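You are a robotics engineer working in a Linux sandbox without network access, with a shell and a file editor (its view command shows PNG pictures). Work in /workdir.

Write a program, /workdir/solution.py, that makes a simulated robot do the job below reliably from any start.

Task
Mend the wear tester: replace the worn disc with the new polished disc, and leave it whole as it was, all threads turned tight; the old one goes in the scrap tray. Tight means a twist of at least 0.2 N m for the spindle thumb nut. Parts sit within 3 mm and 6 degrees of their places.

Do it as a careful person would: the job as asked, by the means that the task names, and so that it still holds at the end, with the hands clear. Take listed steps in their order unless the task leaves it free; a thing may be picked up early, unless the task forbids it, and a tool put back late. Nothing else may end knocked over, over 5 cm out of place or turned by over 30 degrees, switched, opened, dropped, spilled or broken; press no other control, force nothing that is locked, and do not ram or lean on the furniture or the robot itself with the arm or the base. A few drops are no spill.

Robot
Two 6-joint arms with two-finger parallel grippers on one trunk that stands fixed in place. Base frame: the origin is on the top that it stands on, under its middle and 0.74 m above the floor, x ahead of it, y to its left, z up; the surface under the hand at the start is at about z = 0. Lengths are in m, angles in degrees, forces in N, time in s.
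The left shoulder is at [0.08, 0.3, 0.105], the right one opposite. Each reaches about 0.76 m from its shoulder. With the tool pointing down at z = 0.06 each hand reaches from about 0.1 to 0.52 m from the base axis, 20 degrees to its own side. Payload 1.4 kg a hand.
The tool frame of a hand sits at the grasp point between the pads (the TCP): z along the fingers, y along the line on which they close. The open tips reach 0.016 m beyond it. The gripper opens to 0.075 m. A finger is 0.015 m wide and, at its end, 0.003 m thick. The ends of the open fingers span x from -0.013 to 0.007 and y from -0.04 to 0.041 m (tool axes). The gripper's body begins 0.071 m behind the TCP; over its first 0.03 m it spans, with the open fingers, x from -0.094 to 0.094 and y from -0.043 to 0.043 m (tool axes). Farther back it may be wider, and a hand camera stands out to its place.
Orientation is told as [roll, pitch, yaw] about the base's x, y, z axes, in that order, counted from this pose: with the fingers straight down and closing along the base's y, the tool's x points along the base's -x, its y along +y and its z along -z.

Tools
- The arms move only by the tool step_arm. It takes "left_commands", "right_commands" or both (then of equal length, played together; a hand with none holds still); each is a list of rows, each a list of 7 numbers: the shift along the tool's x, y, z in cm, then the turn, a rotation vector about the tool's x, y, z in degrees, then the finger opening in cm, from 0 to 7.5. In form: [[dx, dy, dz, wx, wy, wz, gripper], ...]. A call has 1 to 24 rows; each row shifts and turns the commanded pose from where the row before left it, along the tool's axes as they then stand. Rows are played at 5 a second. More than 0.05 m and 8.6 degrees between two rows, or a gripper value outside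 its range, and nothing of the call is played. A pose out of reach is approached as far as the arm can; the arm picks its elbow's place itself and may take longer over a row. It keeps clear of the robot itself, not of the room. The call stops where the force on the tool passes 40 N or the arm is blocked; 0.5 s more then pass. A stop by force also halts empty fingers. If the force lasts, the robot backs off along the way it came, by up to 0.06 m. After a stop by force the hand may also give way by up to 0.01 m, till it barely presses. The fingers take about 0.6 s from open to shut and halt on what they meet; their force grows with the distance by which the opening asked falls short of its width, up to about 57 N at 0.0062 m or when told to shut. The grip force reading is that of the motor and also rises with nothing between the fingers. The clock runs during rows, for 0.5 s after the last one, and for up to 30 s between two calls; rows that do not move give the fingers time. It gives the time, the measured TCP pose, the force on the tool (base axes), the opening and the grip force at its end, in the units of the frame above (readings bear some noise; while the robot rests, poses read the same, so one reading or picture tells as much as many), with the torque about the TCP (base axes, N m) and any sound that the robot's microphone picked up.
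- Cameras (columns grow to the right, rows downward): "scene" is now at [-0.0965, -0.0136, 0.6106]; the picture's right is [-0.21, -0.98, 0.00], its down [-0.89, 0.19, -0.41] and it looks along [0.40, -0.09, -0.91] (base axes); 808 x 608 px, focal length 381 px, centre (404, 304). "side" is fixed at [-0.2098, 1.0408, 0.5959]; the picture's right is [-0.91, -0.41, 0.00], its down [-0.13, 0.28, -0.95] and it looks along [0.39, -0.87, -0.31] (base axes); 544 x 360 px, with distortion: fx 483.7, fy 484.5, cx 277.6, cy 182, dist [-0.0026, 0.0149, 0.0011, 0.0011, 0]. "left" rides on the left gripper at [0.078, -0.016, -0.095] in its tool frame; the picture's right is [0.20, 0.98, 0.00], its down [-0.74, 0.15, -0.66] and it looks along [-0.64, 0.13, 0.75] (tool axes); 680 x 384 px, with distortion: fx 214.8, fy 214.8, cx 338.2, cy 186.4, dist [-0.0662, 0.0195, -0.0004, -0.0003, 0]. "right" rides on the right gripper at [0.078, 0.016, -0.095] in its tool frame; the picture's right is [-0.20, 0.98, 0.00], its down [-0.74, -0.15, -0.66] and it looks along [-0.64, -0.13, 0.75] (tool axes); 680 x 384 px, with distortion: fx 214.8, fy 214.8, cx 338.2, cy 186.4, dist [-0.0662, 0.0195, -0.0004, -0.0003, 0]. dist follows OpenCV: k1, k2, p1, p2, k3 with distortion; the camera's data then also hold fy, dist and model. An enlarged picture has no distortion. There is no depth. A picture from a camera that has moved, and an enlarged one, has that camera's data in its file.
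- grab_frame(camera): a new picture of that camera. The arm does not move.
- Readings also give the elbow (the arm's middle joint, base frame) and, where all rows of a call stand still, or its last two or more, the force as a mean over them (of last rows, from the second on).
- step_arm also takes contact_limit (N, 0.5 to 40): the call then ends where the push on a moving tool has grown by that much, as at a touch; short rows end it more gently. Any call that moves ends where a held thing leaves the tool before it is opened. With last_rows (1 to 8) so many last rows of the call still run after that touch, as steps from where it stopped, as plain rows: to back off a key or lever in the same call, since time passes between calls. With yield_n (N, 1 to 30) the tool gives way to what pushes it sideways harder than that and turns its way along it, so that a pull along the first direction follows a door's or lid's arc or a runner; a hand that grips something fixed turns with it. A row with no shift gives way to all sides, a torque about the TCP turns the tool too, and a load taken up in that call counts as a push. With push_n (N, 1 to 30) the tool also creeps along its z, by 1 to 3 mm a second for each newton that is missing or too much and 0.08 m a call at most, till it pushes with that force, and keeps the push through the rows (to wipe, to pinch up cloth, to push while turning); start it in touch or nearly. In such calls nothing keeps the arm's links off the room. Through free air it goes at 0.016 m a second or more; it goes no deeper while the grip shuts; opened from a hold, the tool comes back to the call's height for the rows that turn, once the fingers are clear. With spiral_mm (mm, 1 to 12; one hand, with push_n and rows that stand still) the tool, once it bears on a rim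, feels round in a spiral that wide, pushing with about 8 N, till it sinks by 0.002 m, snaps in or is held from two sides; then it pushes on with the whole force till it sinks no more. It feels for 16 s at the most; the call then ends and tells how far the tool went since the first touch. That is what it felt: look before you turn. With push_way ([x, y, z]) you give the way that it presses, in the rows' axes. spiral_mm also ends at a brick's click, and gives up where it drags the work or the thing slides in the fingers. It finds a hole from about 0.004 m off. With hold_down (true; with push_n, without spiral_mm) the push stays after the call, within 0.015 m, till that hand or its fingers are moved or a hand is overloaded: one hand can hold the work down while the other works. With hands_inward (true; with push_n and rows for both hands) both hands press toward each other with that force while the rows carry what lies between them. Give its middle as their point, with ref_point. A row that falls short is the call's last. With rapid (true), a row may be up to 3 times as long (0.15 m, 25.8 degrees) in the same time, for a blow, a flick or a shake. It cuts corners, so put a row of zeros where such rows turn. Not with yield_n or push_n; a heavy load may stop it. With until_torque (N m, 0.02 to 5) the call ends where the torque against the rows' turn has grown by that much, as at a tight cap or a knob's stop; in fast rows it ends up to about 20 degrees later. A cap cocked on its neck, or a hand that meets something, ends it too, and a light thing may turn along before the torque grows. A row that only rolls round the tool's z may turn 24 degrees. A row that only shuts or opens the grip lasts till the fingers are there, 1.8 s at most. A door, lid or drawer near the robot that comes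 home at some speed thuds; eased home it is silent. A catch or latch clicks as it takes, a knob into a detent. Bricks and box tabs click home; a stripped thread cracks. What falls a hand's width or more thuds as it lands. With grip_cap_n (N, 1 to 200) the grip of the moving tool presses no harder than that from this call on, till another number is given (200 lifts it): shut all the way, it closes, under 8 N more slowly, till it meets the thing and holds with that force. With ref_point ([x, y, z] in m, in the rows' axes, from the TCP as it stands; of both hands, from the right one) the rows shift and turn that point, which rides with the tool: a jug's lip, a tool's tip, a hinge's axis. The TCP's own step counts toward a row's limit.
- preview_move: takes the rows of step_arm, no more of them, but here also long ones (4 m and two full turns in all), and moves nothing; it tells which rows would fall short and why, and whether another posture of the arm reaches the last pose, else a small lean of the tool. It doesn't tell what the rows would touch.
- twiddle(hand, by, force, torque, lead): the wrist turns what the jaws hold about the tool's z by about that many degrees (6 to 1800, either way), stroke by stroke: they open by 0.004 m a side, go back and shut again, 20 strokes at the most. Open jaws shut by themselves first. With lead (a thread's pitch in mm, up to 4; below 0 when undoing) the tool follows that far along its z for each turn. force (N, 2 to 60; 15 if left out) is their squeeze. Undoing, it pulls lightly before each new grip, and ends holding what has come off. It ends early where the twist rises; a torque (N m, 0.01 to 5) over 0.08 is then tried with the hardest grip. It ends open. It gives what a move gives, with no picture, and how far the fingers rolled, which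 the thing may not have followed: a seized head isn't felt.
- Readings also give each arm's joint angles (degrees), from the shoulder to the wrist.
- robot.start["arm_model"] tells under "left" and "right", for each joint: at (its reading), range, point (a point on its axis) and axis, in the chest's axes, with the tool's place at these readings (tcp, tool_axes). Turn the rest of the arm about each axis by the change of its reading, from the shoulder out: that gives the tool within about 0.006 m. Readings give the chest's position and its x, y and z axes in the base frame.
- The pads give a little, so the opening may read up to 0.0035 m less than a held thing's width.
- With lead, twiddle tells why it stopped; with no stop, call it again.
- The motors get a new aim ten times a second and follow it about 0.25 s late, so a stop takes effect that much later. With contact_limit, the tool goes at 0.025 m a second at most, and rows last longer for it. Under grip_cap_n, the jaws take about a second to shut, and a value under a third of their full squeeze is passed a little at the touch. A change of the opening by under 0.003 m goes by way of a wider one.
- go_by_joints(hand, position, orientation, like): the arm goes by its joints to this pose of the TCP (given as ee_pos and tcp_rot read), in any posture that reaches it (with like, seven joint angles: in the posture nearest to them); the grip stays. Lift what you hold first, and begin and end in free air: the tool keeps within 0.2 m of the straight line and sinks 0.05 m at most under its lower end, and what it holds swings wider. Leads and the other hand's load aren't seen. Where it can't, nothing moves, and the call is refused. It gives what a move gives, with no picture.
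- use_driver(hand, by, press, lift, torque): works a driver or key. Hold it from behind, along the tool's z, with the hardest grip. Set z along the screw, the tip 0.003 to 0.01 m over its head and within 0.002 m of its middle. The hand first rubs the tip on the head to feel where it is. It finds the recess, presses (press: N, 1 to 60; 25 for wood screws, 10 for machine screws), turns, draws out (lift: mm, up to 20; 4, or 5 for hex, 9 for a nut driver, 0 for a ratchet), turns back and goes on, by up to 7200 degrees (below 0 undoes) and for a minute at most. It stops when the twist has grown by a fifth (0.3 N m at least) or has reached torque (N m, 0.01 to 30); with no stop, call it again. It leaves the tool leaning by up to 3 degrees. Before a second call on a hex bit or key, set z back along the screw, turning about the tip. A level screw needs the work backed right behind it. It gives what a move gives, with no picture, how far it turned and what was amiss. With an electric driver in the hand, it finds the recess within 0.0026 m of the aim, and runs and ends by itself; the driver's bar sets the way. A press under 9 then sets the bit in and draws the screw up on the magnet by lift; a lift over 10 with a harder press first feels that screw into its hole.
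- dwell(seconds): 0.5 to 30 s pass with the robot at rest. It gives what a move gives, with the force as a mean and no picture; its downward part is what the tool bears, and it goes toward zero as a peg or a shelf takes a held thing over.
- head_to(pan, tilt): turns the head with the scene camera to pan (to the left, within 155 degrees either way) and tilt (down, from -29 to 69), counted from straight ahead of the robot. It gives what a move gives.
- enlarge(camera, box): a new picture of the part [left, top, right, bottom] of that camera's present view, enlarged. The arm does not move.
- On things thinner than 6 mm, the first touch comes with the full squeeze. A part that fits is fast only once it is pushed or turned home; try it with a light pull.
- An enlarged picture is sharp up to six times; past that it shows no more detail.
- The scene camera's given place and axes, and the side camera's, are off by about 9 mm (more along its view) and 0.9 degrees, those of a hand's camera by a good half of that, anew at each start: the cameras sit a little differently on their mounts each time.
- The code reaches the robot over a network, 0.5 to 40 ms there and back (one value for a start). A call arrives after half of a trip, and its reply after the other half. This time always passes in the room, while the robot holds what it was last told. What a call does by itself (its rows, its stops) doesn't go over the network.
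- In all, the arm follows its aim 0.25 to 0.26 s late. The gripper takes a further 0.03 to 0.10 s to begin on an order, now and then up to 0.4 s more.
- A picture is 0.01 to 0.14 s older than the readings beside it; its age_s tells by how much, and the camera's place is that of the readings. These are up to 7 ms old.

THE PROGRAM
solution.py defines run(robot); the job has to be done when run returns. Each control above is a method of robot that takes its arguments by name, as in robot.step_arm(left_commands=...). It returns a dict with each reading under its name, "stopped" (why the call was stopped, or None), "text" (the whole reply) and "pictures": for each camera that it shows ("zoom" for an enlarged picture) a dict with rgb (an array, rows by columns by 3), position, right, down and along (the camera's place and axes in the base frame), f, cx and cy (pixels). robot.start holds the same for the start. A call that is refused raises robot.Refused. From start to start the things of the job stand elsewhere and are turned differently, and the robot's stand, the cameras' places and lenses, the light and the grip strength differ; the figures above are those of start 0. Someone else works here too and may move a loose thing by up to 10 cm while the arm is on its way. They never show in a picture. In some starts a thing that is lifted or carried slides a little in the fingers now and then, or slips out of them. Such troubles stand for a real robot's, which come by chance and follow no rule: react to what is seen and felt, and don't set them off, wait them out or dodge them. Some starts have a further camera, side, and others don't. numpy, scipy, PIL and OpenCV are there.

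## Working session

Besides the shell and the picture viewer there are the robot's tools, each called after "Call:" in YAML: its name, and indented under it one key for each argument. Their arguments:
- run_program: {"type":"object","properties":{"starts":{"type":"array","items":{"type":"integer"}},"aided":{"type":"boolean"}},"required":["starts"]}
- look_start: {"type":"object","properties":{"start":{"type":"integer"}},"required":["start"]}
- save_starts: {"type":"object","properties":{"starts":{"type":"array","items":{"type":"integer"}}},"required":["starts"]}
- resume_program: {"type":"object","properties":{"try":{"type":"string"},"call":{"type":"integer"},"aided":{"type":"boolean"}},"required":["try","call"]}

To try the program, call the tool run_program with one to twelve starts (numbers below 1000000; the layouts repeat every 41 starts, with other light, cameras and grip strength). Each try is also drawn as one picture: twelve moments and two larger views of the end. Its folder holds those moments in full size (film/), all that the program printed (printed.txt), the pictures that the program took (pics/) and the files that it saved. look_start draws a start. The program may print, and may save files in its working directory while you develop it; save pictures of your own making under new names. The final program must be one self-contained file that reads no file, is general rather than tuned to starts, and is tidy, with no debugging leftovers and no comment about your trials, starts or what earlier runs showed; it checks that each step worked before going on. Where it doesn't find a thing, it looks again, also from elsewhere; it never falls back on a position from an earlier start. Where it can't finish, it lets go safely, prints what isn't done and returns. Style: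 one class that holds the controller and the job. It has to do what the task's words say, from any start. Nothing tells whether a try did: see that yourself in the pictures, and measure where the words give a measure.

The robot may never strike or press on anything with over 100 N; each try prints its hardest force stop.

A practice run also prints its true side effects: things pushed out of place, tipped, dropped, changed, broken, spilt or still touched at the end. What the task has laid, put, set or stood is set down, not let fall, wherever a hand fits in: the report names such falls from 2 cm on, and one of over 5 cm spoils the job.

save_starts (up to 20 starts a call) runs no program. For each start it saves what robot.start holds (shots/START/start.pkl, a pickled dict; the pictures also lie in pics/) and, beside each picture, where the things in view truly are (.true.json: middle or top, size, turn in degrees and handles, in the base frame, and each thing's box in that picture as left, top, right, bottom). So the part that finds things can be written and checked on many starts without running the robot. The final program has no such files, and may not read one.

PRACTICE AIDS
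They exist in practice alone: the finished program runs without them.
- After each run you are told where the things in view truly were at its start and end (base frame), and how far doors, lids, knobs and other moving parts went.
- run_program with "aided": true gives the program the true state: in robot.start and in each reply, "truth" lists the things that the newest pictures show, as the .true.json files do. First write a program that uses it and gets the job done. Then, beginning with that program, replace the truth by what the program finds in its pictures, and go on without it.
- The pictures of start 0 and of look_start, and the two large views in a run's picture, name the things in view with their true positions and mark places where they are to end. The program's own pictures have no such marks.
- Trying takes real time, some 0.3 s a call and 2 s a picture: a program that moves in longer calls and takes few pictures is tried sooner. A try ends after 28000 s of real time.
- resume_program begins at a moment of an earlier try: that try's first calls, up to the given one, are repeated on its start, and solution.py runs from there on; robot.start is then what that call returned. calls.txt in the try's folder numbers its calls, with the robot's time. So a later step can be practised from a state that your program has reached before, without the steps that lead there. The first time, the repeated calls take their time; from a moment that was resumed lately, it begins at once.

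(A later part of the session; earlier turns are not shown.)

```bash
cd /workdir/dev; cat p4_things.py p6_table.py
```

```text
@lru_cache
def finger_solids(gap):
    """Both fingers in the tool frame, with the outline that the hand's own camera sees."""
    tip_in, tip_out, tip_far = (6.9, 0, 16), (6.85, 3.16, 14.2), (-5.75, 0, 15.8)
    bend, shoulder, root_far = (7.2, 7.6, -11.6), (7.2, 23.5, -49.6), (-49.4, 0, -44.5)
    middle = (-25.6, 0, -11.6)
    solids = []
    for side in (-1, 1):
        def place(*points):
            return [(x, side * (gap / MM / 2 + y), z) for x, y, z in points]
        solids += [solid(place(tip_in, tip_out, tip_far, bend, middle, (7.2, 0, -11.6), (-20, 7.6, -11.6)), DARK,
                         [place(tip_out, bend), place(tip_in, tip_far), place(tip_far, middle)]),
                   solid(place(bend, middle, (7.2, 0, -11.6), shoulder, root_far, (7.2, 0, -62), (7.2, 26, -62),
                               (-60, 0, -62), (-60, 22, -62)), DARK,
                         [place(bend, (7.2, 21.1, -43.9)), place(middle, (-42.3, 0, -34.6))])]
    return solids


GRIPPER_BODY = [block(-94, 8, -46, 46, -100, -67, DARK, edges=False), cylinder(32, -165, -100, DARK, -44, edges='')]
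CAMERA_BODY = [block(8, 98, -40, 40, -125, -72, DARK, edges=False)]
BACKDROP = [block(-2000, 2000, -2000, 2000, 300, 320, PALE, edges=False),
            block(-400, -380, -2000, 2000, -2000, 300, PALE, edges=False)]
TABLE = ([block(-2000, 2000, -2000, 2000, -20, 0, GREEN, edges=False)], np.eye(4))
ARM_FOOT = [block(-34, 34, -100, 100, 0, 8, DARK, edges=False), cylinder(35, 8, 100, DARK, edges='')]
POLE = (np.zeros(3), np.array([-0.1, 0, 0.6]), 0.06)  # bears the head
FINGERTIP = np.array([1, 0, 16]) * MM
WIDE_OPEN, FINGER_ROOM = 75 * MM, 10 * MM
WAYPOINT = np.array([6, 0.025, 0.025, 6, 6, 6])  # a way's points lie this far apart, in an arm's polar terms
LIFTS = 0.0, 0.03, 0.06, 0.1, 0.15, -0.03, -0.06  # of a way over the higher of its ends
# Bearings and rolls of a hand that looks for something. Rolled, its camera shows the table by the arm's foot.
LOOKOUTS = [(-45, 90), (10, -90), (-45, 0), (45, 0), (0, 0), (80, 0), (-80, 0), (20, 0), (-20, 0), (-60, -90), (40, 90)]
MOST_LAG = np.array([15 * MM] * 3 + [4 * DEG] * 3)
MOST_ERROR = 60 * MM, 14 * DEG  # of the readings; a look that tells of more is not believed
MOST_JUMP = 22 * MM, 6.5 * DEG  # of that error from look to look; more means that the tester was moved
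NARROW, WIDE = 6 * MM, 28 * MM  # how far off a thing may be at a second and at a first look
GOOD_FIT = 0.7  # the share of a thing's edges


@lru_cache
def hand_cloud(gap):
    return np.vstack([surface_points(finger_solids(gap), 8 * MM), surface_points(GRIPPER_BODY + CAMERA_BODY, 0.02)])


def thing(solids, outline, height, colour, symmetry, **traits):
    """A thing with its origin on its foot. outline: (x0, x1, y0, y1) from above; symmetry: the turn that leaves
    it the same (0 if round)."""
    return NS(solids=solids, outline=np.array(outline) * MM, height=height * MM, colour=colour, symmetry=symmetry,
              spacing=np.clip((outline[1] - outline[0]) / 50, 1.2, 2.5) * MM, **{'waist': height / 2 * MM, **traits})


def loose_part(solids, size, colour, tips, leans, symmetry=0, waist=None, rests=(0, 90), sway=50):
    """A thing of a size (length, width, height) that is gripped across its width, with the fingertips at the
    height tips and the tool leaning by one of leans, the best first. Its body's middle is at the height waist.
    It can rest at the tilts in rests, and falls back to them from as far as sway."""
    length, width, height = size
    return thing(solids, (-length / 2, length / 2, -width / 2, width / 2), height, colour, symmetry,
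                 width=width * MM, waist=(waist or height / 2) * MM, tips=tips * MM, leans=leans,
                 rests=rests, sway=sway, reversible=waist is None)


def bore(radius, *levels, x=0.0):
    """The mouths of an upright hole."""
    return solid([], METAL, rings=[(x, 0, z, radius) for z in levels])


# The tester's frame: origin on the table under the spindle, x along the bridge toward the pin.
THINGS = {
    'tester': thing([block(-99.7, 119.7, -67, 56.7, 4.5, 44, WHITE, 4, 1.8),
                     solid([], DARK, rings=[(0, 0, 45.9, 38.5)], wire=1.9),
                     solid([], STRIPE, [[(-60, -66.8, 35.6), (80, -66.8, 35.6)]], wire=1.0),
                     cylinder(10.8, 44, 93, DARK, -72, 'foot side'), cylinder(10.8, 44, 93, DARK, 88, 'foot side'),
                     cylinder(4, 93, 109, METAL, -72, ''), cylinder(6, 93, 109, METAL, 88, ''),
                     cylinder(20, 44, 58, METAL, edges=''), cylinder(4, 58, 82, METAL, edges='')],
                    (-100, 120, -67, 57), 44, WHITE, 360),
    'stand': thing([block(-42, 42, -42, 42, 2.4, 4.5, DARK, 2, 0.7), cylinder(20, 4.5, 16, DARK, edges='')],
                   (-42, 42, -42, 42), 16, DARK, 90),
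    'tray': thing([block(-59, 59, -59, 59, 0, 4, RED, edges=False)]
                  + [block(*wall, 0, 27.5, RED, 0.5, 0.8) for a, b in ((-60, -54), (54, 60))
                     for wall in ((a, b, -60, 60), (-60, 60, a, b))], (-60, 60, -60, 60), 28, RED, 90),
    'bridge': loose_part([block(-94, 94, -14, 14, 0.3, 11.8, RED, 7), cylinder(10.7, 11.8, 24, BRASS, 15, 'foot side'),
                          bore(4.5, 0.3, 11.8, x=-80), bore(6.5, 0.3, 11.8, x=80), bore(5.6, 0.3, x=15)],
                         (188, 28, 24), RED, 1.5, (0, 5, 10), 360, waist=6, rests=(0, 90, 180)),
    'pin': loose_part([cone(4.9, 5, 0.8, 0, METAL), cylinder(4.9, 5, 58.6, METAL, edges='side'),
                       hexagon(21, 58.6, 69.8, DARK), cylinder(3.9, 69.8, 100, METAL, edges='side'),
                       cone(3.9, 100, 2.75, 102, METAL)], (24, 22, 102), DARK, 54, (), 60, waist=64, rests=(84,)),
    'weight': loose_part([cylinder(24, 0, 24, YELLOW, bevel=0.8)], (48, 48, 24), YELLOW, 3, (20, 25, 30, 35)),
    'nut': loose_part([cylinder(12.9, 4.3, 15, BRASS, rough=0.6), cylinder(7.7, 0, 4.3, METAL, edges='foot side'),
                       bore(5, 15), bore(4.3, 0)],
                      (26.6, 26.6, 15), BRASS, 4.5, (0,), waist=9.6, rests=(0, 90, 180), sway=20),
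    'washer': loose_part([cylinder(14, 0, 8, BLUE, bevel=0.6), bore(4.5, 8)], (28, 28, 8), BLUE, 0.8, (0, 5, 10)),
    'worn disc': loose_part([cylinder(29, 0, 8, METAL, bevel=0.8), bore(4.7, 8)], (58, 58, 8), BROWN, -1,
                            (10, 17, 24, 30, 3)),
    'new disc': loose_part([cylinder(29, 0.6, 8.2, METAL, bevel=0.8), bore(4.4, 8)], (58, 58, 8), PALE, -3,
                           (8, 15, 0, 22, -10, -20, -30)),
}
BRIDGE = THINGS['bridge']

# (part, what it sits on): x and z of its seat, and the height at which it comes free (mm).
SEATS = {('weight', 'pin'): (0, 70, 102), ('pin', 'bridge'): (15, -27, 24), ('bridge', 'tester'): (8, 93, 109),
         ('nut', 'tester'): (0, 74, 83.5), ('washer', 'tester'): (0, 66, 83.5), ('worn disc', 'tester'): (0, 58, 83.5),
         ('new disc', 'tester'): (0, 58, 83.5), ('new disc', 'stand'): (0, 16, 24), ('worn disc', 'tray'): (0, 4, 28)}
AS_FOUND = {'weight': 'pin', 'pin': 'bridge', 'bridge': 'tester', 'nut': 'tester', 'washer': 'tester',
            'worn disc': 'tester', 'new disc': 'stand'}
STEPS = [('weight', 'table'), ('bridge', 'table'), ('nut', 'table'), ('washer', 'table'), ('worn disc', 'tray'),
         ('new disc', 'tester'), ('washer', 'tester'), ('nut', 'tester'), ('bridge', 'tester'), ('weight', 'pin')]
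AS_LEFT = dict(STEPS, pin='bridge')
PITCH, THREAD, NUT_OPENING = 1.25 * MM, 8 * MM, 56 * MM
PRESS = 16 * MM  # the most that the aim leads a load that is set down; the joints give about 1 N a millimetre
TIGHT = 0.45  # N m as read, which includes the joints' friction
LEVELS = np.array([0, 4, 44, 58, 66, 105]) * MM  # of the faces on which a dropped part can come to rest
TABLE_LEAN, MOST_LEAN = 38, 52  # of the tool: where its body would meet the table, and at the very most
# The pin stays in the bridge's bush. How far its tip is under the bridge, by what bears the bridge:
BUSH = SEATS['pin', 'bridge'][0] * MM
PIN_DROP = {'tester': 27 * MM, 'table': 0.0, 'hand': 34.6 * MM}


def seat(name, support):
    x, z, _ = SEATS[name, support]
    return shift(x * MM, 0, z * MM)


def engagement(name, support):
    """How far a part has to rise to come free of its support."""
    _, z, free = SEATS.get((name, support), (0, 0, 0))
    return (free - z) * MM


def grip_on(part, lean, tips):
    """The tool's pose in a part's frame, heading along its x, the lowest fingertip at the height tips."""
    T = turn(y=-lean) @ FINGERS_DOWN
    return at(T, (tips + 6 * MM * np.sin(abs(lean) * DEG)) * UP - T[:3, :3] @ FINGERTIP)


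def centred(part, held, planned):
    """A part's pose in the tool frame once the fingers have pushed it to their middle and squared it."""
    squared = turn(y=rotvec(held @ inv(planned))[1] / DEG) @ planned
    return at(squared, np.where([0, 1, 0], middle(part, planned), middle(part, held))) @ shift(z=-part.waist)


def middle(part, T):
    return carry(T, part.waist * UP)


def lowest(solids, T):
    return corners_of([(solids, T)])[:, 2].min()


def flipped(part, T):
    return T @ shift(z=part.height) @ turn(x=180)


def tipped(part, T, tilt):
    """T turned about the part's middle so that its axis leans this far from the vertical."""
    hinge, pivot = unit(np.cross(UP, T[:3, 2]) + 1e-9 * T[:3, 1]), middle(part, T)
    return shift(*pivot) @ turn(*(tilt - tilt_of(T)) * hinge) @ shift(*-pivot) @ T


def nearest_rest(part, T):
    """The tilt at which a part can rest that is near to its tilt at T, or None."""
    tilt = min(tilt_of(T), 180 - tilt_of(T)) if part.reversible else tilt_of(T)
    return next((rest for rest in part.rests if abs(tilt - rest) < (4 if part is BRIDGE else 10)), None)


def bears(ground, centre, level):
    """Whether one of the ground bodies has a face at this level under the centre."""
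    below, above = distance_to_bodies(np.array([[*centre[:2], level + z] for z in (-MM, 4 * MM)]), ground)
    return below < 5 * MM and abs(above - 4 * MM) < 1.5 * MM


def settled(part, T, ground):
    """The pose near T in which a part stands or lies on a level face of the ground bodies, if there is one."""
    rest, reach = nearest_rest(part, T), 10 * MM
    if rest is not None:
        T, reach = tipped(part, T, rest), 22 * MM if part is BRIDGE else reach
    low = T[2, 3] if tilt_of(T) < 1 else lowest(part.solids, T)
    drops = [low - level for level in LEVELS if abs(low - level) < reach and bears(ground, middle(part, T), level)]
    return raised(T, -min(drops, key=abs, default=min(low, 0.0)))


def misplaced(part, T, ground):
    """Whether a part at T would float, or be buried in the ground bodies."""
    points = carry(T, surface_points(part.solids, 8 * MM))
    buried = np.mean(distance_to_bodies((points + points.mean(0)) / 2, ground) < -1.5 * MM)
    return buried > 0.5 or distance_to_bodies(points, ground).min() > 0.03


def lies(part):
    """The ways in which a part may lie, as poses about its middle; the bridge's length stays along x."""
    if part is BRIDGE:
        ways = [turn(z=yaw) @ turn(x=roll) for yaw in (0, 180) for roll in range(0, 360, 45)]
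    elif part is THINGS['pin']:
        ways = [turn(z=yaw) @ turn(y=part.rests[0]) @ turn(z=30) for yaw in range(0, 360, 12)]
    else:
        ways = [turn()] + [turn(z=yaw) @ turn(y=25) for yaw in range(0, 360, 90)]
        ways += [turn(z=yaw) @ turn(y=90) for yaw in range(0, 180, 30)]
        ways += [way @ turn(x=180) for way in ways if not part.reversible]
    return [way @ shift(z=-part.waist) for way in ways]


def rivals(part, T):
    """T and the other poses in which a part that shows about there may lie."""
    frames = [shift(*middle(part, T))]
    if part is BRIDGE:
        frames = [at(T, middle(part, T)) @ shift(slide) for slide in (0, -2 * BUSH, 2 * BUSH)]
    return [T] + [frame @ way for frame in frames for way in lies(part)]


def grips_around(part, T):
    """Tool poses that take a part lying anyhow, across its width or its height, each with the width gripped."""
    if part is BRIDGE:
        closings = [(shift(x, 0, part.waist) @ turn(x=roll), 2 * part.waist if roll % 180 else part.width)
                    for x in (-0.022, 0.05, -0.06, 0.075) for roll in range(0, 360, 90)]
    else:
        closings = [(shift(z=part.waist) @ turn(z=spin), part.width) for spin in range(0, 360, 15)]
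        closings += [(shift(z=part.height / 2) @ turn(x=roll), part.height) for roll in (90, -90)]
    for local, width in closings:
        straight = T @ local
        y = straight[:3, 1].copy()
        if abs(y[2]) < 0.72 - 0.27 * (part is not BRIDGE) and width < WIDE_OPEN:
            z = unit(y * y[2] - UP)
            straight[:3, :3] = np.transpose([np.cross(y, z), y, z])
            for lean in np.linspace(-TABLE_LEAN, TABLE_LEAN, 9):
                tool = straight @ turn(y=lean) @ shift(z=-7 * MM)
                yield raised(tool, max(lowest(part.solids, T) + MM - lowest(finger_solids(width), tool), 0)), width


def resting_grip(part, held):
    """How to set down a part that has the pose held in the tool frame: so that it comes to rest as nearly upright
    as the tool can lean. Gives the tool's pose over the spot, the part's tilt then and the tilt that it falls to,
    or None."""
    if part.reversible and held[2, 2] > 0:
        held = flipped(part, held)
    hinge = unit(np.cross(held[2, :3] * (part is not BRIDGE, 1, 0) + (0, 1e-9, 0), -UP))
    for rest in part.rests:
        for off in sorted(range(-part.sway, part.sway + 1, 2), key=abs):
            T = turn(*(rest + off) * hinge)
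            tool = shift(*-middle(part, T)[:2], -lowest(part.solids, T)) @ T @ inv(held)
            if tilt_of(tool) > 180 - MOST_LEAN and lowest(GRIPPER_BODY + CAMERA_BODY, tool) > 4 * MM:
                return NS(tool=tool, tilt=rest + off, rest=rest)
    return None


# ---------------------------------------------------------------- the table seen from above

CELL = 4 * MM
GRID = np.stack(np.meshgrid(np.arange(-0.2, 0.8, CELL), np.arange(-0.9, 0.8, CELL), [0.0], indexing='ij'), -1)[:, :, 0]


def cell_values(field, points):
    index = np.clip(((points[..., :2] - GRID[0, 0, :2]) / CELL).round().astype(int), 0, np.array(field.shape) - 1)
    return field[index[..., 0], index[..., 1]]


def likeness(colours, colour):
    """1 for this colour in brighter or dimmer light, toward 0 for others. A strong colour may be paled by glare."""
    def nearness(shade):
        ratio = np.log((colours + 20.0) / (shade + 20.0))
        light = ratio.mean(-1)
        tolerance = 0.085 if colour is GREEN else 0.13 + 0.15 * np.ptp(np.log(shade))
        return np.exp(-np.sum((ratio - light[..., None]) ** 2, -1) / tolerance ** 2 - (light / 0.7) ** 2)

    return np.max([nearness(np.add(colour, glare)) for glare in np.arange(0, 0.5 * np.ptp(colour), 30)], 0)


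def colour_match(view, body, others):
    """How well the picture shows the body's colours, from 0 to 1: the least of its coloured solids in sight."""
    (solids, T), eye, matches = body, view.pose[:3, 3], [1.0]
    for solid in (solid for solid in solids if not np.isnan(solid.colour[0])):
        points = surface_points([solid], 4 * MM)
        points = carry(T, points + 0.3 * (points.mean(0) - points))
        pixels = project(view, points)
        foremost = cast([([solid], T)], eye, points)[0] <= cast([body] + others, eye, points)[0]
        seen = in_picture(view, pixels) & foremost
        matches.append((likeness(sample(view.rgb, pixels)[seen], solid.colour).sum() + 0.01 * len(seen))
                       / (seen.sum() + 0.1 * len(seen)))
    return min(matches)


def mimicked(view, body, others):
    """Whether the body's edges mostly lie where the view would show those of the others anyway."""
    own, known = (visible_edges(view, bodies, [], MM) for bodies in ([body], others))
    reach = 1.5 * MM * magnification(view, body[1][None, :3, 3])
    return np.mean(cdist(own.pixels, known.pixels).min(1, initial=np.inf) < reach) > 0.55


def outline_mask(view, clouds):
    """The pixels covered by the convex hulls of these point clouds."""
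    mask = np.zeros(view.size[::-1], np.uint8)
    for cloud in clouds:
        cloud = cloud[(cloud - view.pose[:3, 3]) @ view.pose[:3, 2] > 0.01]
        if len(cloud):
            pixels = np.clip(project(view, cloud), -3000, 3000).round().astype(np.int32)
            cv2.fillConvexPoly(mask, cv2.convexHull(pixels), 1)
    return mask


def in_sight(view, hidden, height):
    """For each cell of a level plane, its pixel and whether the view shows it."""
    pixels = project(view, GRID + height * UP)
    ahead = (GRID - view.pose[:3, 3]) @ view.pose[:3, 2] > 0.05
    return pixels, ahead & in_picture(view, pixels) & (sample(hidden, pixels) == 0)


def white_balance(view, hidden):
    """The gains that give the table its own green."""
    pixels, seen = in_sight(view, hidden, 0.0)
    near = seen & (np.abs(GRID[..., 0] - 0.2) < 0.2) & (np.abs(GRID[..., 1] + 0.1) < 0.4)
    return GREEN / np.median(sample(view.rgb, pixels)[near], axis=0) if near.any() else np.ones(3)


def top_view(view, hidden, height):
    """The colours on a level plane, cell by cell, and which cells are in sight."""
    pixels, seen = in_sight(view, hidden, height)
    return sample(view.rgb, pixels) * white_balance(view, hidden), seen


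def likely_places(view, hidden, thing, count):
    """Poses on the table where something of this thing's colour and outline stands free."""
    colours, seen = top_view(view, hidden, thing.height / 2)
    bare = likeness(colours, GREEN)
    inside = np.where(seen, (likeness(colours, thing.colour) + 1 - bare) / 2, 0.35).astype(np.float32)
    around = np.where(seen, bare, 0.5).astype(np.float32)
    centre, half = thing.outline.reshape(2, 2).mean(1), np.ptp(thing.outline.reshape(2, 2), axis=1) / 2
    rim = 4 * MM + min(thing.height, 0.05) / 3
    n = int((np.linalg.norm(half) + 2 * rim + 0.02) / CELL)
    offsets = np.stack(np.meshgrid(*[np.arange(-n, n + 1) * CELL] * 2, indexing='ij'), -1)
    yaws, scores = np.arange(0, min(thing.symmetry, 180) or 1, 7.5), []
    for yaw in yaws:
        local = offsets @ turn(z=yaw)[:2, :2]
        out = (np.abs(local) - half).max(-1) if thing.symmetry else np.linalg.norm(local, axis=-1) - half[0]
        core, ring = (out < 0).astype(np.float32), ((out > rim) & (out < rim + 14 * MM)).astype(np.float32)
        freedom = np.maximum(cv2.filter2D(around, -1, ring / ring.sum()), 0)
        scores.append(cv2.filter2D(inside, -1, core / core.sum()) * freedom ** 0.7)
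    score = np.max(scores, 0)
    peaks = np.argwhere((score == maximum_filter(score, 11)) & (score > max(0.3, 0.7 * score.max())))
    places = []
    for i, j in sorted(peaks, key=lambda peak: -score[tuple(peak)])[:count]:
        yaw = yaws[np.argmax([s[i, j] for s in scores])]
        places += [shift(*GRID[i, j]) @ turn(z=yaw + flip) @ shift(*-centre)
                   for flip in ((0, 180) if thing.symmetry == 360 else (0,))]
    return places


def zoom_box(view, points, most=5.0):
    """A box of the picture's own shape around these points."""
    pixels = np.clip(project(view, points), 0, view.size)
    scale = np.clip((np.ptp(pixels, axis=0) / view.size).max(), 1 / most, 1.0)
    corner = np.clip((pixels.min(0) + pixels.max(0) - scale * view.size) / 2, 0, (1 - scale) * view.size)
    return [int(round(v)) for v in (*corner, *(corner + scale * view.size))]


def padded(points, margin):
    return np.vstack([points + sign * margin * axis for axis in np.eye(3) for sign in (-1, 1)])


def sightings(view, earlier, hidden, deck, part, near):
    """Pixels where something of this part's size and colour shows, the likeliest first. It has to be absent
    from the earlier pictures or, with none, to differ from the table and the tester's deck."""
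    def soft(rgb):
        return np.log(cv2.GaussianBlur(rgb, (0, 0), 1.0) + 20)

    colours = view.rgb * white_balance(view, hidden)
    novelty = 1 - np.maximum(likeness(colours, GREEN), outline_mask(view, [deck]) * likeness(colours, WHITE))
    if earlier:
        changes = [soft(view.rgb) - soft(rgb) for rgb in earlier]
        novelty = np.min([np.linalg.norm(d - 0.7 * d.mean(-1, keepdims=True), axis=-1) for d in changes], 0) / 0.2
    shiny = np.isnan(part.solids[0].colour[0])
    score = np.minimum(novelty, 1) * (hidden == 0) * (0.1 + shiny + likeness(colours, part.colour))
    length, width = magnification(view, near) * 2 * part.outline[[1, 3]]
    score = cv2.GaussianBlur(score.astype(np.float32), (0, 0), 0.3 * width)
    peaks = np.argwhere((score == maximum_filter(score, int(length))) & (score > 0.2 * score.max()))
    far = np.linalg.norm((back_project(view, peaks[:, ::-1], 0.02) - near)[:, :2], axis=1)
    return peaks[np.argsort(-score[tuple(peaks.T)] / (1 + (far / 0.25) ** 2)), ::-1].astype(float)


def round_poses(view, pixel, part, ground):
    """The poses in which a round part that shows at this pixel is borne by one of the ground bodies."""
    for way in lies(part):
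        for level in LEVELS:
            centre = back_project(view, pixel, level - lowest(part.solids, way))[0]
            if bears(ground, centre, level):
                yield shift(*centre) @ way


def bridge_poses(view, pixel, hidden, ground):
    """The poses, level or sloping, in which the bridge touches the ground bodies and fills the red patch at this
    pixel. On the table, one of its ends may be hidden."""
    red = (likeness(view.rgb * white_balance(view, hidden), RED) > 0.3) & (hidden == 0)
    size = int(0.03 * magnification(view, back_project(view, pixel, 0.05))) | 1
    patches = cv2.connectedComponents(cv2.dilate(red.astype(np.uint8), np.ones((size, size))))[1]
    patch = np.argwhere(red & (patches == patches[int(pixel[1]), int(pixel[0])]))[:, ::-1]
    if len(patch) < 30:
        return
    points = back_project(view, patch, 0.05)
    along = points @ np.linalg.eigh(np.cov(points.T))[1][:, -1]
    ends = [patch[side > np.percentile(side, 99.5) - 8 * MM].mean(0) for side in (along, -along)]
    for a, b in product(*[[back_project(view, end, height)[0] for height in (0.01, 0.05, 0.1)] for end in ends]):
        (x, y, z), length = b - a, np.linalg.norm(b - a)
        frame = shift(*(a + b) / 2) @ turn(z=np.arctan2(y, x) / DEG) @ turn(y=-np.arcsin(z / length) / DEG)
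        gap = distance_to_bodies(np.linspace(a, b, 20), ground).min()
        lack = 2 * BRIDGE.outline[1] - 0.01 - length
        if -0.015 < gap < 0.025 and -0.025 < lack < (0.1 if a[2] + b[2] < 0.03 else 0.02):
            slides = (0,) if lack < 0.02 else (-lack / 2, lack / 2)
            yield from (frame @ shift(slide) @ way for slide in slides for way in lies(BRIDGE))
```

```bash
cd /workdir/dev; cat hook.py; echo ------; cat off.py; echo ------; cat t53.py; echo -----; cat t52.py | head -60; cat ed.py
```

```text
# ================================================================ DEV HOOK (not in the final program)
import pickle as _pk, time as _tm, traceback as _tb, sys as _sys


class _Spy:
    def __init__(s, r): s._r = r; s.n = 0; s.start = r.start; s.Refused = r.Refused; s.truth = {t['name']: t for t in r.start.get('truth', [])}; s.last = r.start; s.t = 0
    def __getattr__(s, k):
        f = getattr(s._r, k)
        def g(**kw):
            rep = f(**kw); s.n += 1
            for t in rep.get('truth', []): s.truth[t['name']] = t
            if 'time_s' in rep: s.t = rep['time_s']
            if 'right_ee_pos' in rep: s.last = rep
            ex = {a: b for a, b in rep.items() if not a.startswith(('left_', 'right_', 'chest', 'head', 'time', 'text', 'truth', 'pictures', 'stopped', 'right joints', 'left joints'))}
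            if k in ('step_arm', 'twiddle', 'dwell') and (rep.get('stopped') or ex or k != 'step_arm'):
                h = kw.get('hand') or ('left' if 'left_commands' in kw else 'right')
                _log(f"  #{s.n} {k} {({a: b for a, b in kw.items() if 'commands' not in a})} STOP {rep.get('stopped')} {ex} F{rep[h + '_force']} M{rep[h + '_ft_torque']} gap {rep[h + '_finger_gap']}")
            return rep
        return g


_lines = []
_TN = {'tester': 'wear tester base', 'worn disc': 'worn disc', 'new disc': 'polished disc', 'washer': 'clamp washer', 'nut': 'spindle thumb nut', 'bridge': 'pin bridge', 'pin': 'wear pin', 'weight': 'pin weight', 'tray': 'scrap tray', 'stand': 'disc stand'}
def _log(t): _lines.append(t)
def _pv(h, T): return np.round(polar(h.arm, T) * (1, 1e3, 1e3, 1, 1, 1)).astype(int)
def _v(d): return '[%s|%s]' % (' '.join('%.1f' % x for x in np.asarray(d[:3]) * 1e3), ' '.join('%.1f' % x for x in np.asarray(d[3:]) / DEG))


class Dev(WearTesterRepair):
    fits = []; target = None
    def names(s, bodies):
        out = []
        for solids, T in bodies:
            n = [k for k, t in THINGS.items() if t.solids is solids]
            out.append((n[0] if n else 'TABLE' if solids is TABLE[0] else [h.gap for h in s.hands if solids[0] is finger_solids(h.gap)[0]][0], T))
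        return out
    def picture(s, camera, box=None):
        p = super().picture(camera, box); s.picno = (s.robot.n, camera if box is None else 'zoom', camera); return p
    def fit(s, view, bodies, others, pivot, sigma, search, spacing, restarts=0):
        f = super().fit(view, bodies, others, pivot, sigma, search, spacing, restarts); who = _sys._getframe(1).f_code.co_name.replace('within', 'look_at')
        b = s.names(bodies)
        s.fits.append(dict(pic=s.picno, who=who, pose=view.pose, bodies=b, others=s.names(others), pivot=pivot, sigma=sigma, search=search, spacing=spacing, motion=f.motion, share=f.share, count=f.count, reads={h.name: h.read for h in s.hands}, truth=dict(s.robot.truth)))
        _log(f'  #{s.picno[0]} fit{len(s.fits) - 1} {who} {[n for n, _ in b if isinstance(n, str)][-2:]} d{_v(f.d)} share {f.share:.2f} n {f.count} merit {f.merit:.2f} ev {f.evidence:.0f}')
        return f
    def descend(s, hand, goal, *a, **k):
        n = s.robot.n; m = super().descend(hand, goal, *a, **k)
        _log(f"  #{s.robot.n} descend z {goal[2, 3] * 1e3:.1f} calls {s.robot.n - n} miss{_v(m)} trim{_v(hand.trim)} F{s.robot.last[hand.name + '_force']}"); return m
    def touch_down(s, hand, goal, *a):
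        h = super().touch_down(hand, goal, *a); _log(f'  #{s.robot.n} touch high {h * 1e3:.1f} off{_v(difference(s.pose(hand), goal))}'); return h
    def set_fingers(s, hand, o):
        super().set_fingers(hand, o); _log(f"  #{s.robot.n} fingers {o * 1e3:.0f} gap {hand.gap * 1e3:.1f} force {s.robot.last[hand.name + '_grasp_force']} F{s.robot.last[hand.name + '_force']}")
    def travel(s, hand, goal):
        t = _tm.process_time(); super().travel(hand, goal); _log(f'  #{s.robot.n} travel {hand.name} {np.round(polar(hand.arm, goal) * (1, 1e3, 1e3, 1, 1, 1)).astype(int)} cpu {_tm.process_time() - t:.1f} {s.gapnote}')
    def move(s, hand, goals, pace=8 * MM, **o):
        if pace == 0.03:
            c, b = s.cloud(hand), s.obstacles(hand); g = np.array([s.clearance(hand, T, c, b)[:2] for T in goals]) * 1e3
            s.gapnote = f'gaps {g.min(0).round()} from {np.round(np.array(s.clearance(hand, s.pose(hand), c, b)[:2]) * 1e3)} to {g[-1].round()} n {len(goals)}'
            _log('  way ' + s.gapnote) if g[:, 0].min() < 15 else 0
        return super().move(hand, goals, pace, **o)
    def look_at(s, hand, name, search=0.006, cover=()):
        r = super().look_at(hand, name, search, cover); tr = s.robot.truth
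        if hand.holds and search < 0.01 and s.root(name) == 'tester' and _TN[hand.holds] in tr:
            B = s.where('tester'); b = tr[_TN['tester']]; TB = shift(*b['centre']) @ turn(z=b['yaw']) @ shift(-.010, .00515, -.0545)
            t = carry(inv(TB), tr[_TN[hand.holds]]['centre']); m = carry(inv(B) @ s.where(hand.holds), [0, 0, THINGS[hand.holds].height / 2])
            _log(f"    load est-true {np.round((m - t) * 1e3, 1)} tilt {tilt_of(s.where(hand.holds)):.1f}/{tr[_TN[hand.holds]]['tilt']}".replace('    ', '  ~'))
        return r
    def plan_rescue(s, name):
        return super().plan_rescue(name)
    def plan(s, name, target):
        t = _tm.process_time(); p = super().plan(name, target)
        if _sys._getframe(1).f_code.co_name == 'transfer':
            if p.merit < -1e3: _log('  plan none'); return p
            d = resting_grip(THINGS[name], inv(p.grasp))
            _log(f'  plan merit {p.merit:.1f} {p.hand.name} {_pv(p.hand, s.where(name) @ p.grasp)} w {p.width * 1e3:.0f} down {d.tilt}->{d.rest} cpu {_tm.process_time() - t:.1f}')
        return p
    def parking(s, hand, name, down):
        t = _tm.process_time(); g = super().parking(hand, name, down); _log(f'  parking {_pv(hand, g)} {down.tilt}->{down.rest} cpu {_tm.process_time() - t:.1f}'); return g
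    def cmp(s, name):
        t = s.robot.truth.get(_TN[name], {}); T = s.where(name)
        return f"{name} {s.places[name][0]} mid {np.round(middle(THINGS[name], T), 3)} tilt {tilt_of(T):.0f} yaw {yaw_of(T):.0f} | truth {t.get('centre')} tilt {t.get('tilt')} yaw {t.get('yaw')}"
    def examine(s, name):
        _log(f'  #{s.robot.n} examine {s.cmp(name)}'); r = super().examine(name); _log(f'  #{s.robot.n} examined ' + ('None' if r is None else f'mid {np.round(middle(THINGS[name], r.pose), 3)} tilt {tilt_of(r.pose):.0f} yaw {yaw_of(r.pose):.0f} sh {r.share:.2f} sc {r.score:.1f} {r.sure} | ' + s.cmp(name).split('|')[1])); return r
    def identify(s, name, view, guesses, *a, **kw):
        n = len(_lines); k = len(s.fits); t = _tm.process_time(); r = super().identify(name, view, guesses, *a, **kw)
        L = sorted(zip(_lines[n:], s.fits[k:]), key=lambda l: -float(l[0].split()[-1])); del _lines[n:]
        for l, f in L[:3]: _log(l + ' tilt %.0f z %.0f' % (tilt_of(f['motion'] @ f['bodies'][0][1]), 1e3 * lowest(THINGS[name].solids, f['motion'] @ f['bodies'][0][1])))
        if len(guesses) > 1: _log(f'  identify {len(guesses)} guesses cpu {_tm.process_time() - t:.1f}')
        return r
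    def follow(s, hand, aims, pace=8 * MM, rest=1, **o):
        key = hand.holds, s.target
        if hand.holds and aims and DROPS.get(key) is not None and _sys._getframe(4).f_code.co_name in ('pick', 'travel'):
            DROPS[key] -= np.sum(np.linalg.norm(np.diff([hand.aim[:3, 3]] + [a[:3, 3] for a in aims], axis=0), axis=1))
            if DROPS[key] < 0:
                left = DROPS.pop(key); pts = [hand.aim] + list(aims); k = len(pts) - 1
                while True:
                    d = np.linalg.norm(pts[k][:3, 3] - pts[k - 1][:3, 3])
                    if d + left >= 0: break
                    left += d; k -= 1
                super().follow(hand, pts[1:k] + [blend(pts[k - 1], pts[k], (d + left) / d)], pace, 0)
                _log(f'!! TEST DROP {key} #{s.robot.n}'); s.play(hand, [[0.] * 6 + [min(hand.gap * 100 + 1.2, 7.5)]] * 4 + [[0.] * 7] * 4); s.check_hold(hand)
        return super().follow(hand, aims, pace, rest, **o)
    def prepare(s):
        if not (RESUME and s.first_pictures): super().prepare()
    def back_off(s):
        _log(f'!! back off #{s.robot.n}')
        try: super().back_off()
        except RuntimeError as e: _log(f'!! #{s.robot.n} {e}'); raise
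    def find(s, name):
        try: super().find(name)
        finally:
            _log(f"  #{s.robot.n} found {s.cmp(name)}")
    def roll(s, hand, aims):
        super().roll(hand, aims)
        if len(aims) == 1: _log(f'  #{s.robot.n} twist {hand.twist}')
    def roll_back(s, hand, stroke, height):
        a = stroke.aims[0]; super().roll_back(hand, stroke, height); _log(f'  #{s.robot.n} back miss{_v(difference(stroke.aims[0], a))}')
    def comes_up(s, hand, level):
        z = hand.read[2, 3]; r = super().comes_up(hand, level); _log(f'  #{s.robot.n} pull {r} {(hand.read[2, 3] - z) * 1e3:.1f}'); return r
    def transfer(s, name, target):
        if name == 'pin' and s.is_at(name, target): return
        if name != 'pin' and STEPS.index((name, target)) < s.skip: return
        if name != 'pin': s.stepno = STEPS.index((name, target))
        _log(f'== {name} -> {target} #{s.robot.n} t={s.robot.t}')
        _pk.dump(({k: v for k, v in vars(s).items() if k != 'robot'}, STEPS.index((name, target)) if name != 'pin' else s.stepno), open(f'state_{s.robot.n}.pkl', 'wb'))
        if (name, target) == STOP_AT: raise SystemExit
        s.target = target if name != 'pin' else s.target
        try: return super().transfer(name, target)
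        except RuntimeError as e: _log(f'!! #{s.robot.n} {e}'); raise


RESUME, STOP_AT, DROPS, PLAN = None, None, {}, {}
def _layout(robot):
    import json
    c = [t['centre'] for t in robot.start.get('truth', []) if t['name'] == 'wear tester base']
    L = json.load(open('/workdir/dev/layouts.json'))
    return int(min(L, key=lambda k: np.linalg.norm(np.subtract(L[k], c[0])))) if c else None


def run(robot):
    spy = _Spy(robot); k = 0
    global STOP_AT
    if PLAN:
        p = dict(PLAN.get(_layout(robot), {})); last = p.pop('stop', None); DROPS.clear(); DROPS.update({STEPS[k]: v * MM for k, v in p.items()})
        STOP_AT = STEPS[last] if last else None
    if RESUME:
        job = Dev.__new__(Dev); st, k = _pk.load(open(RESUME, 'rb')); vars(job).update(st); job.robot = spy; job.right.stops, job.left.stops = [], []; job.note(robot.start); spy.n = int(RESUME.split('_')[-1][:-4])
    else: job = Dev(spy)
    Dev.fits = []; del _lines[:]
    job.skip = k
    try: job.run()
    except SystemExit: pass
    except Exception: _log(_tb.format_exc()[-900:]); print(_tb.format_exc().splitlines()[-1])
    open('log.txt', 'w').write('\n'.join(_lines) + '\n'); _pk.dump(job.fits, open('fits.pkl', 'wb'))
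    print('calls', spy.n, 't', spy.t, 'cpu %.0f' % _tm.process_time())
------
# offline: a job from a saved state, wide pictures by call number
from sf import *
import re as _re
def job(r,state):
    st,k=pickle.load(open(f'{rundir(r)}/state_{state}.pkl','rb')); j=WearTesterRepair.__new__(WearTesterRepair); vars(j).update(st); return j
def calls(r,a,b):
    for l in open(rundir(r)+'/calls.txt'):
        if a<=int(l.split()[0])<=b: print(l.strip()[:110])
def sceneview(j,r,call):
    v=make_view(loadpic(picfile(r,call))); v.pose=j.scene_error@v.pose; return v
------
from off import *
import pickle,glob
ims=[]
for n in range(40):
    try: s=pickle.load(open(f'/workdir/shots/{n}/start.pkl','rb'))
    except Exception: continue
    if 'side' not in s['pictures']: continue
    v=make_view(s['pictures']['side']); m=s['arm_model']['left']; ch=np.array(s['chest position'])
    arm=arm_geometry(m,ch)
    R=shift(*s['left_ee_pos']); R[:3,:3]=Rotation.from_euler('xyz',s['left_tcp_rot'],degrees=True).as_matrix(); R=R@FINGERS_DOWN
    J=posture(arm,R).joints; w=J[3]
    px=project(v,w)
    if not in_picture(v,px,40): continue
    k=5; img=cv2.resize(v.rgb.astype(np.uint8),None,fx=k,fy=k,interpolation=cv2.INTER_CUBIC)
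    img=(255*(img/255.)**0.55).astype(np.uint8)
    for p in [J[2]]+[w+(x,0,0) for x in (-.04,0,.04,.08)]+[w+(0,0,-.04),R[:3,3]]:
        cv2.circle(img,tuple(((project(v,p)+.5)*k).round().astype(int)),3,(255,0,0),-1)
    c=(px*k).astype(int); y0=max(c[1]-260,0); x0=max(c[0]-200,0); crop=np.zeros((660,400,3),np.uint8); z=img[y0:y0+660,x0:x0+400]; crop[:z.shape[0],:z.shape[1]]=z; ims.append(crop); print(n,v.pose[:3,3].round(2))
    if len(ims)==3: break
cv2.imwrite('m.png',np.hstack(ims)[...,::-1])
-----
from off import *
r='038_start31'
j=job(r,216); h=j.left
np.set_printoptions(precision=3,suppress=True)
print('base',h.arm.base,'wrist',h.arm.wrist,'drop',h.arm.drop,h.arm.upper,h.arm.fore,h.arm.shoulder,'offset',h.offset)
T=from_polar(h.arm,[-86,.214,.017+.02,3,-38,84])
print(T[:3,3]); print(posture(h.arm,j.as_read(h,T)).joints)
for n in j.places: print(n,j.places[n][0],j.where(n)[:3,3])
print(corners_of([(GRIPPER_BODY,T)]).min(0),corners_of([(GRIPPER_BODY,T)]).max(0))
print(corners_of([(CAMERA_BODY,T)]).min(0),corners_of([(CAMERA_BODY,T)]).max(0))
import pickle
s=pickle.load(open('/workdir/shots/31/start.pkl','rb'))
m=s['arm_model']['left']
for k in range(7): print(k,m['at'][k],m['range'][k],np.array(m['point'][k]),np.array(m['axis'][k]))
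print(m['tcp'])
import re
class Ed:
    def __init__(s,f): s.f='/workdir/dev/'+f; s.s=open(s.f).read()
    def swap(s,name,new):
        a=s.s.index('    def '+name+'('); m=re.search(r'\n    (def |# ----)|\n\ndef ',s.s[a+5:]); b=a+5+m.start()+1
        s.s=s.s[:a]+(new.strip('\n')+'\n\n' if new else '')+s.s[b:]; return s.w()
    def fn(s,name,new):
        a=s.s.index('\ndef '+name+'(')+1; m=re.search(r'\n\n\n',s.s[a:]); b=a+m.start()+3 if m else len(s.s)
        s.s=s.s[:a]+(new.strip('\n')+('\n\n\n' if m else '\n') if new else '')+s.s[b:]; return s.w()
    def rep(s,a,b):
        assert s.s.count(a)==1,(s.s.count(a),a); s.s=s.s.replace(a,b); return s.w()
    def w(s): open(s.f,'w').write(s.s); return s
```

```bash
cd /workdir/dev; cat sf.py; ls ../runs | sed 's/_start.*//' | uniq -c | tail -14; ls ../runs/041_start22
```

```text
# show fits: sf.py run fitno... [-c cols] [-s scale]
import os,sys,pickle,json,glob
sys.path.insert(0,'/workdir/dev')
from prog import *
from PIL import Image
def loadpic(f):
    d=json.load(open(f[:-4]+'.json')); d['rgb']=np.array(Image.open(f).convert('RGB')); return d
def rundir(r): return f'/workdir/runs/{r}'
def fits(r): return pickle.load(open(rundir(r)+'/fits.pkl','rb'))
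def bod(L,who=''): return [((TABLE[0] if n=='TABLE' else THINGS[n].solids) if isinstance(n,str) else finger_solids(n)+GRIPPER_BODY+(BACKDROP if who=='calibrate' else []),T) for n,T in L]
def picfile(r,call):
    calls=[int(l.split()[0]) for l in open(rundir(r)+'/calls.txt') if 'grab_frame' in l or 'enlarge' in l]
    files=sorted((f for f in glob.glob(rundir(r)+'/pics/*.png') if int(os.path.basename(f).split('_')[0])>0),key=lambda f:int(os.path.basename(f).split('_')[0]))
    return files[calls[len(calls)-len(files):].index(call)]
def viewof(r,f): return make_view(loadpic(picfile(r,f['pic'][0])),f['pose'])
def overlay(view,bodies,others=[],k=1,spacing=1.5*MM):
    im=cv2.resize(view.rgb.astype('uint8'),None,fx=k,fy=k,interpolation=cv2.INTER_CUBIC)
    e=visible_edges(view,bodies,others,spacing)
    if len(e.pixels):
      o,s=match_edges(view,e,4)
      for p,oo,ss in zip(e.pixels,o,s):
        u=((p+.5)*k-.5).round().astype(int)
        cv2.circle(im,tuple(map(int,u)),1,(0,255,0) if ss>0 and abs(oo)<1.5 else (255,0,255),-1)
    return im
def save(ims,cols=2,f='/workdir/dev/m.png',scale=1):
    ims=[cv2.resize(i,None,fx=384/608,fy=384/608,interpolation=cv2.INTER_AREA) if i.shape[0]==608 else i for i in ims]
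    h=max(i.shape[0] for i in ims);w=max(i.shape[1] for i in ims)
    W=np.zeros((h*((len(ims)+cols-1)//cols),w*cols,3),'uint8')
    for k,i in enumerate(ims): W[k//cols*h:k//cols*h+i.shape[0],k%cols*w:k%cols*w+i.shape[1]]=i
    if scale!=1: W=cv2.resize(W,None,fx=scale,fy=scale,interpolation=cv2.INTER_AREA)
    Image.fromarray(W).save(f)
def show(r,k,dots=True):
    f=fits(r)[k]; v=viewof(r,f)
    im=overlay(v,[(s,f['motion']@T) for s,T in bod(f['bodies'],f['who'])],bod(f['others']),spacing=max(f['spacing'],2*MM)) if dots else v.rgb.astype('uint8')
    cv2.putText(im,f'{r} fit{k} {f["who"]}',(4,16),0,.55,(255,255,0),2); return im
if __name__=='__main__':
    if os.path.exists('/workdir/dev/m.png'): os.remove('/workdir/dev/m.png')
    a=sys.argv[1:]; cols,scale=3,.72
    if '-c' in a: i=a.index('-c'); cols=int(a[i+1]); del a[i:i+2]
    if '-s' in a: i=a.index('-s'); scale=float(a[i+1]); del a[i:i+2]
    save([show(a[0],abs(int(k)),not k.startswith('-')) for k in a[1:]],cols,scale=scale)
     12 028
     12 029
      1 030
      9 031
      9 032
     12 033
      8 034
     12 035
      1 036
      1 037
     12 038
      1 039
      1 040
     12 041
calls.txt
film
film.png
fits.pkl
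log.txt
pics
printed.txt
solution.py
state_1041.pkl
state_1067.pkl
state_1080.pkl
state_152.pkl
state_167.pkl
state_18.pkl
state_189.pkl
state_205.pkl
state_329.pkl
state_37.pkl
state_461.pkl
state_57.pkl
state_596.pkl
state_731.pkl
state_873.pkl
state_887.pkl
state_924.pkl
state_946.pkl
```

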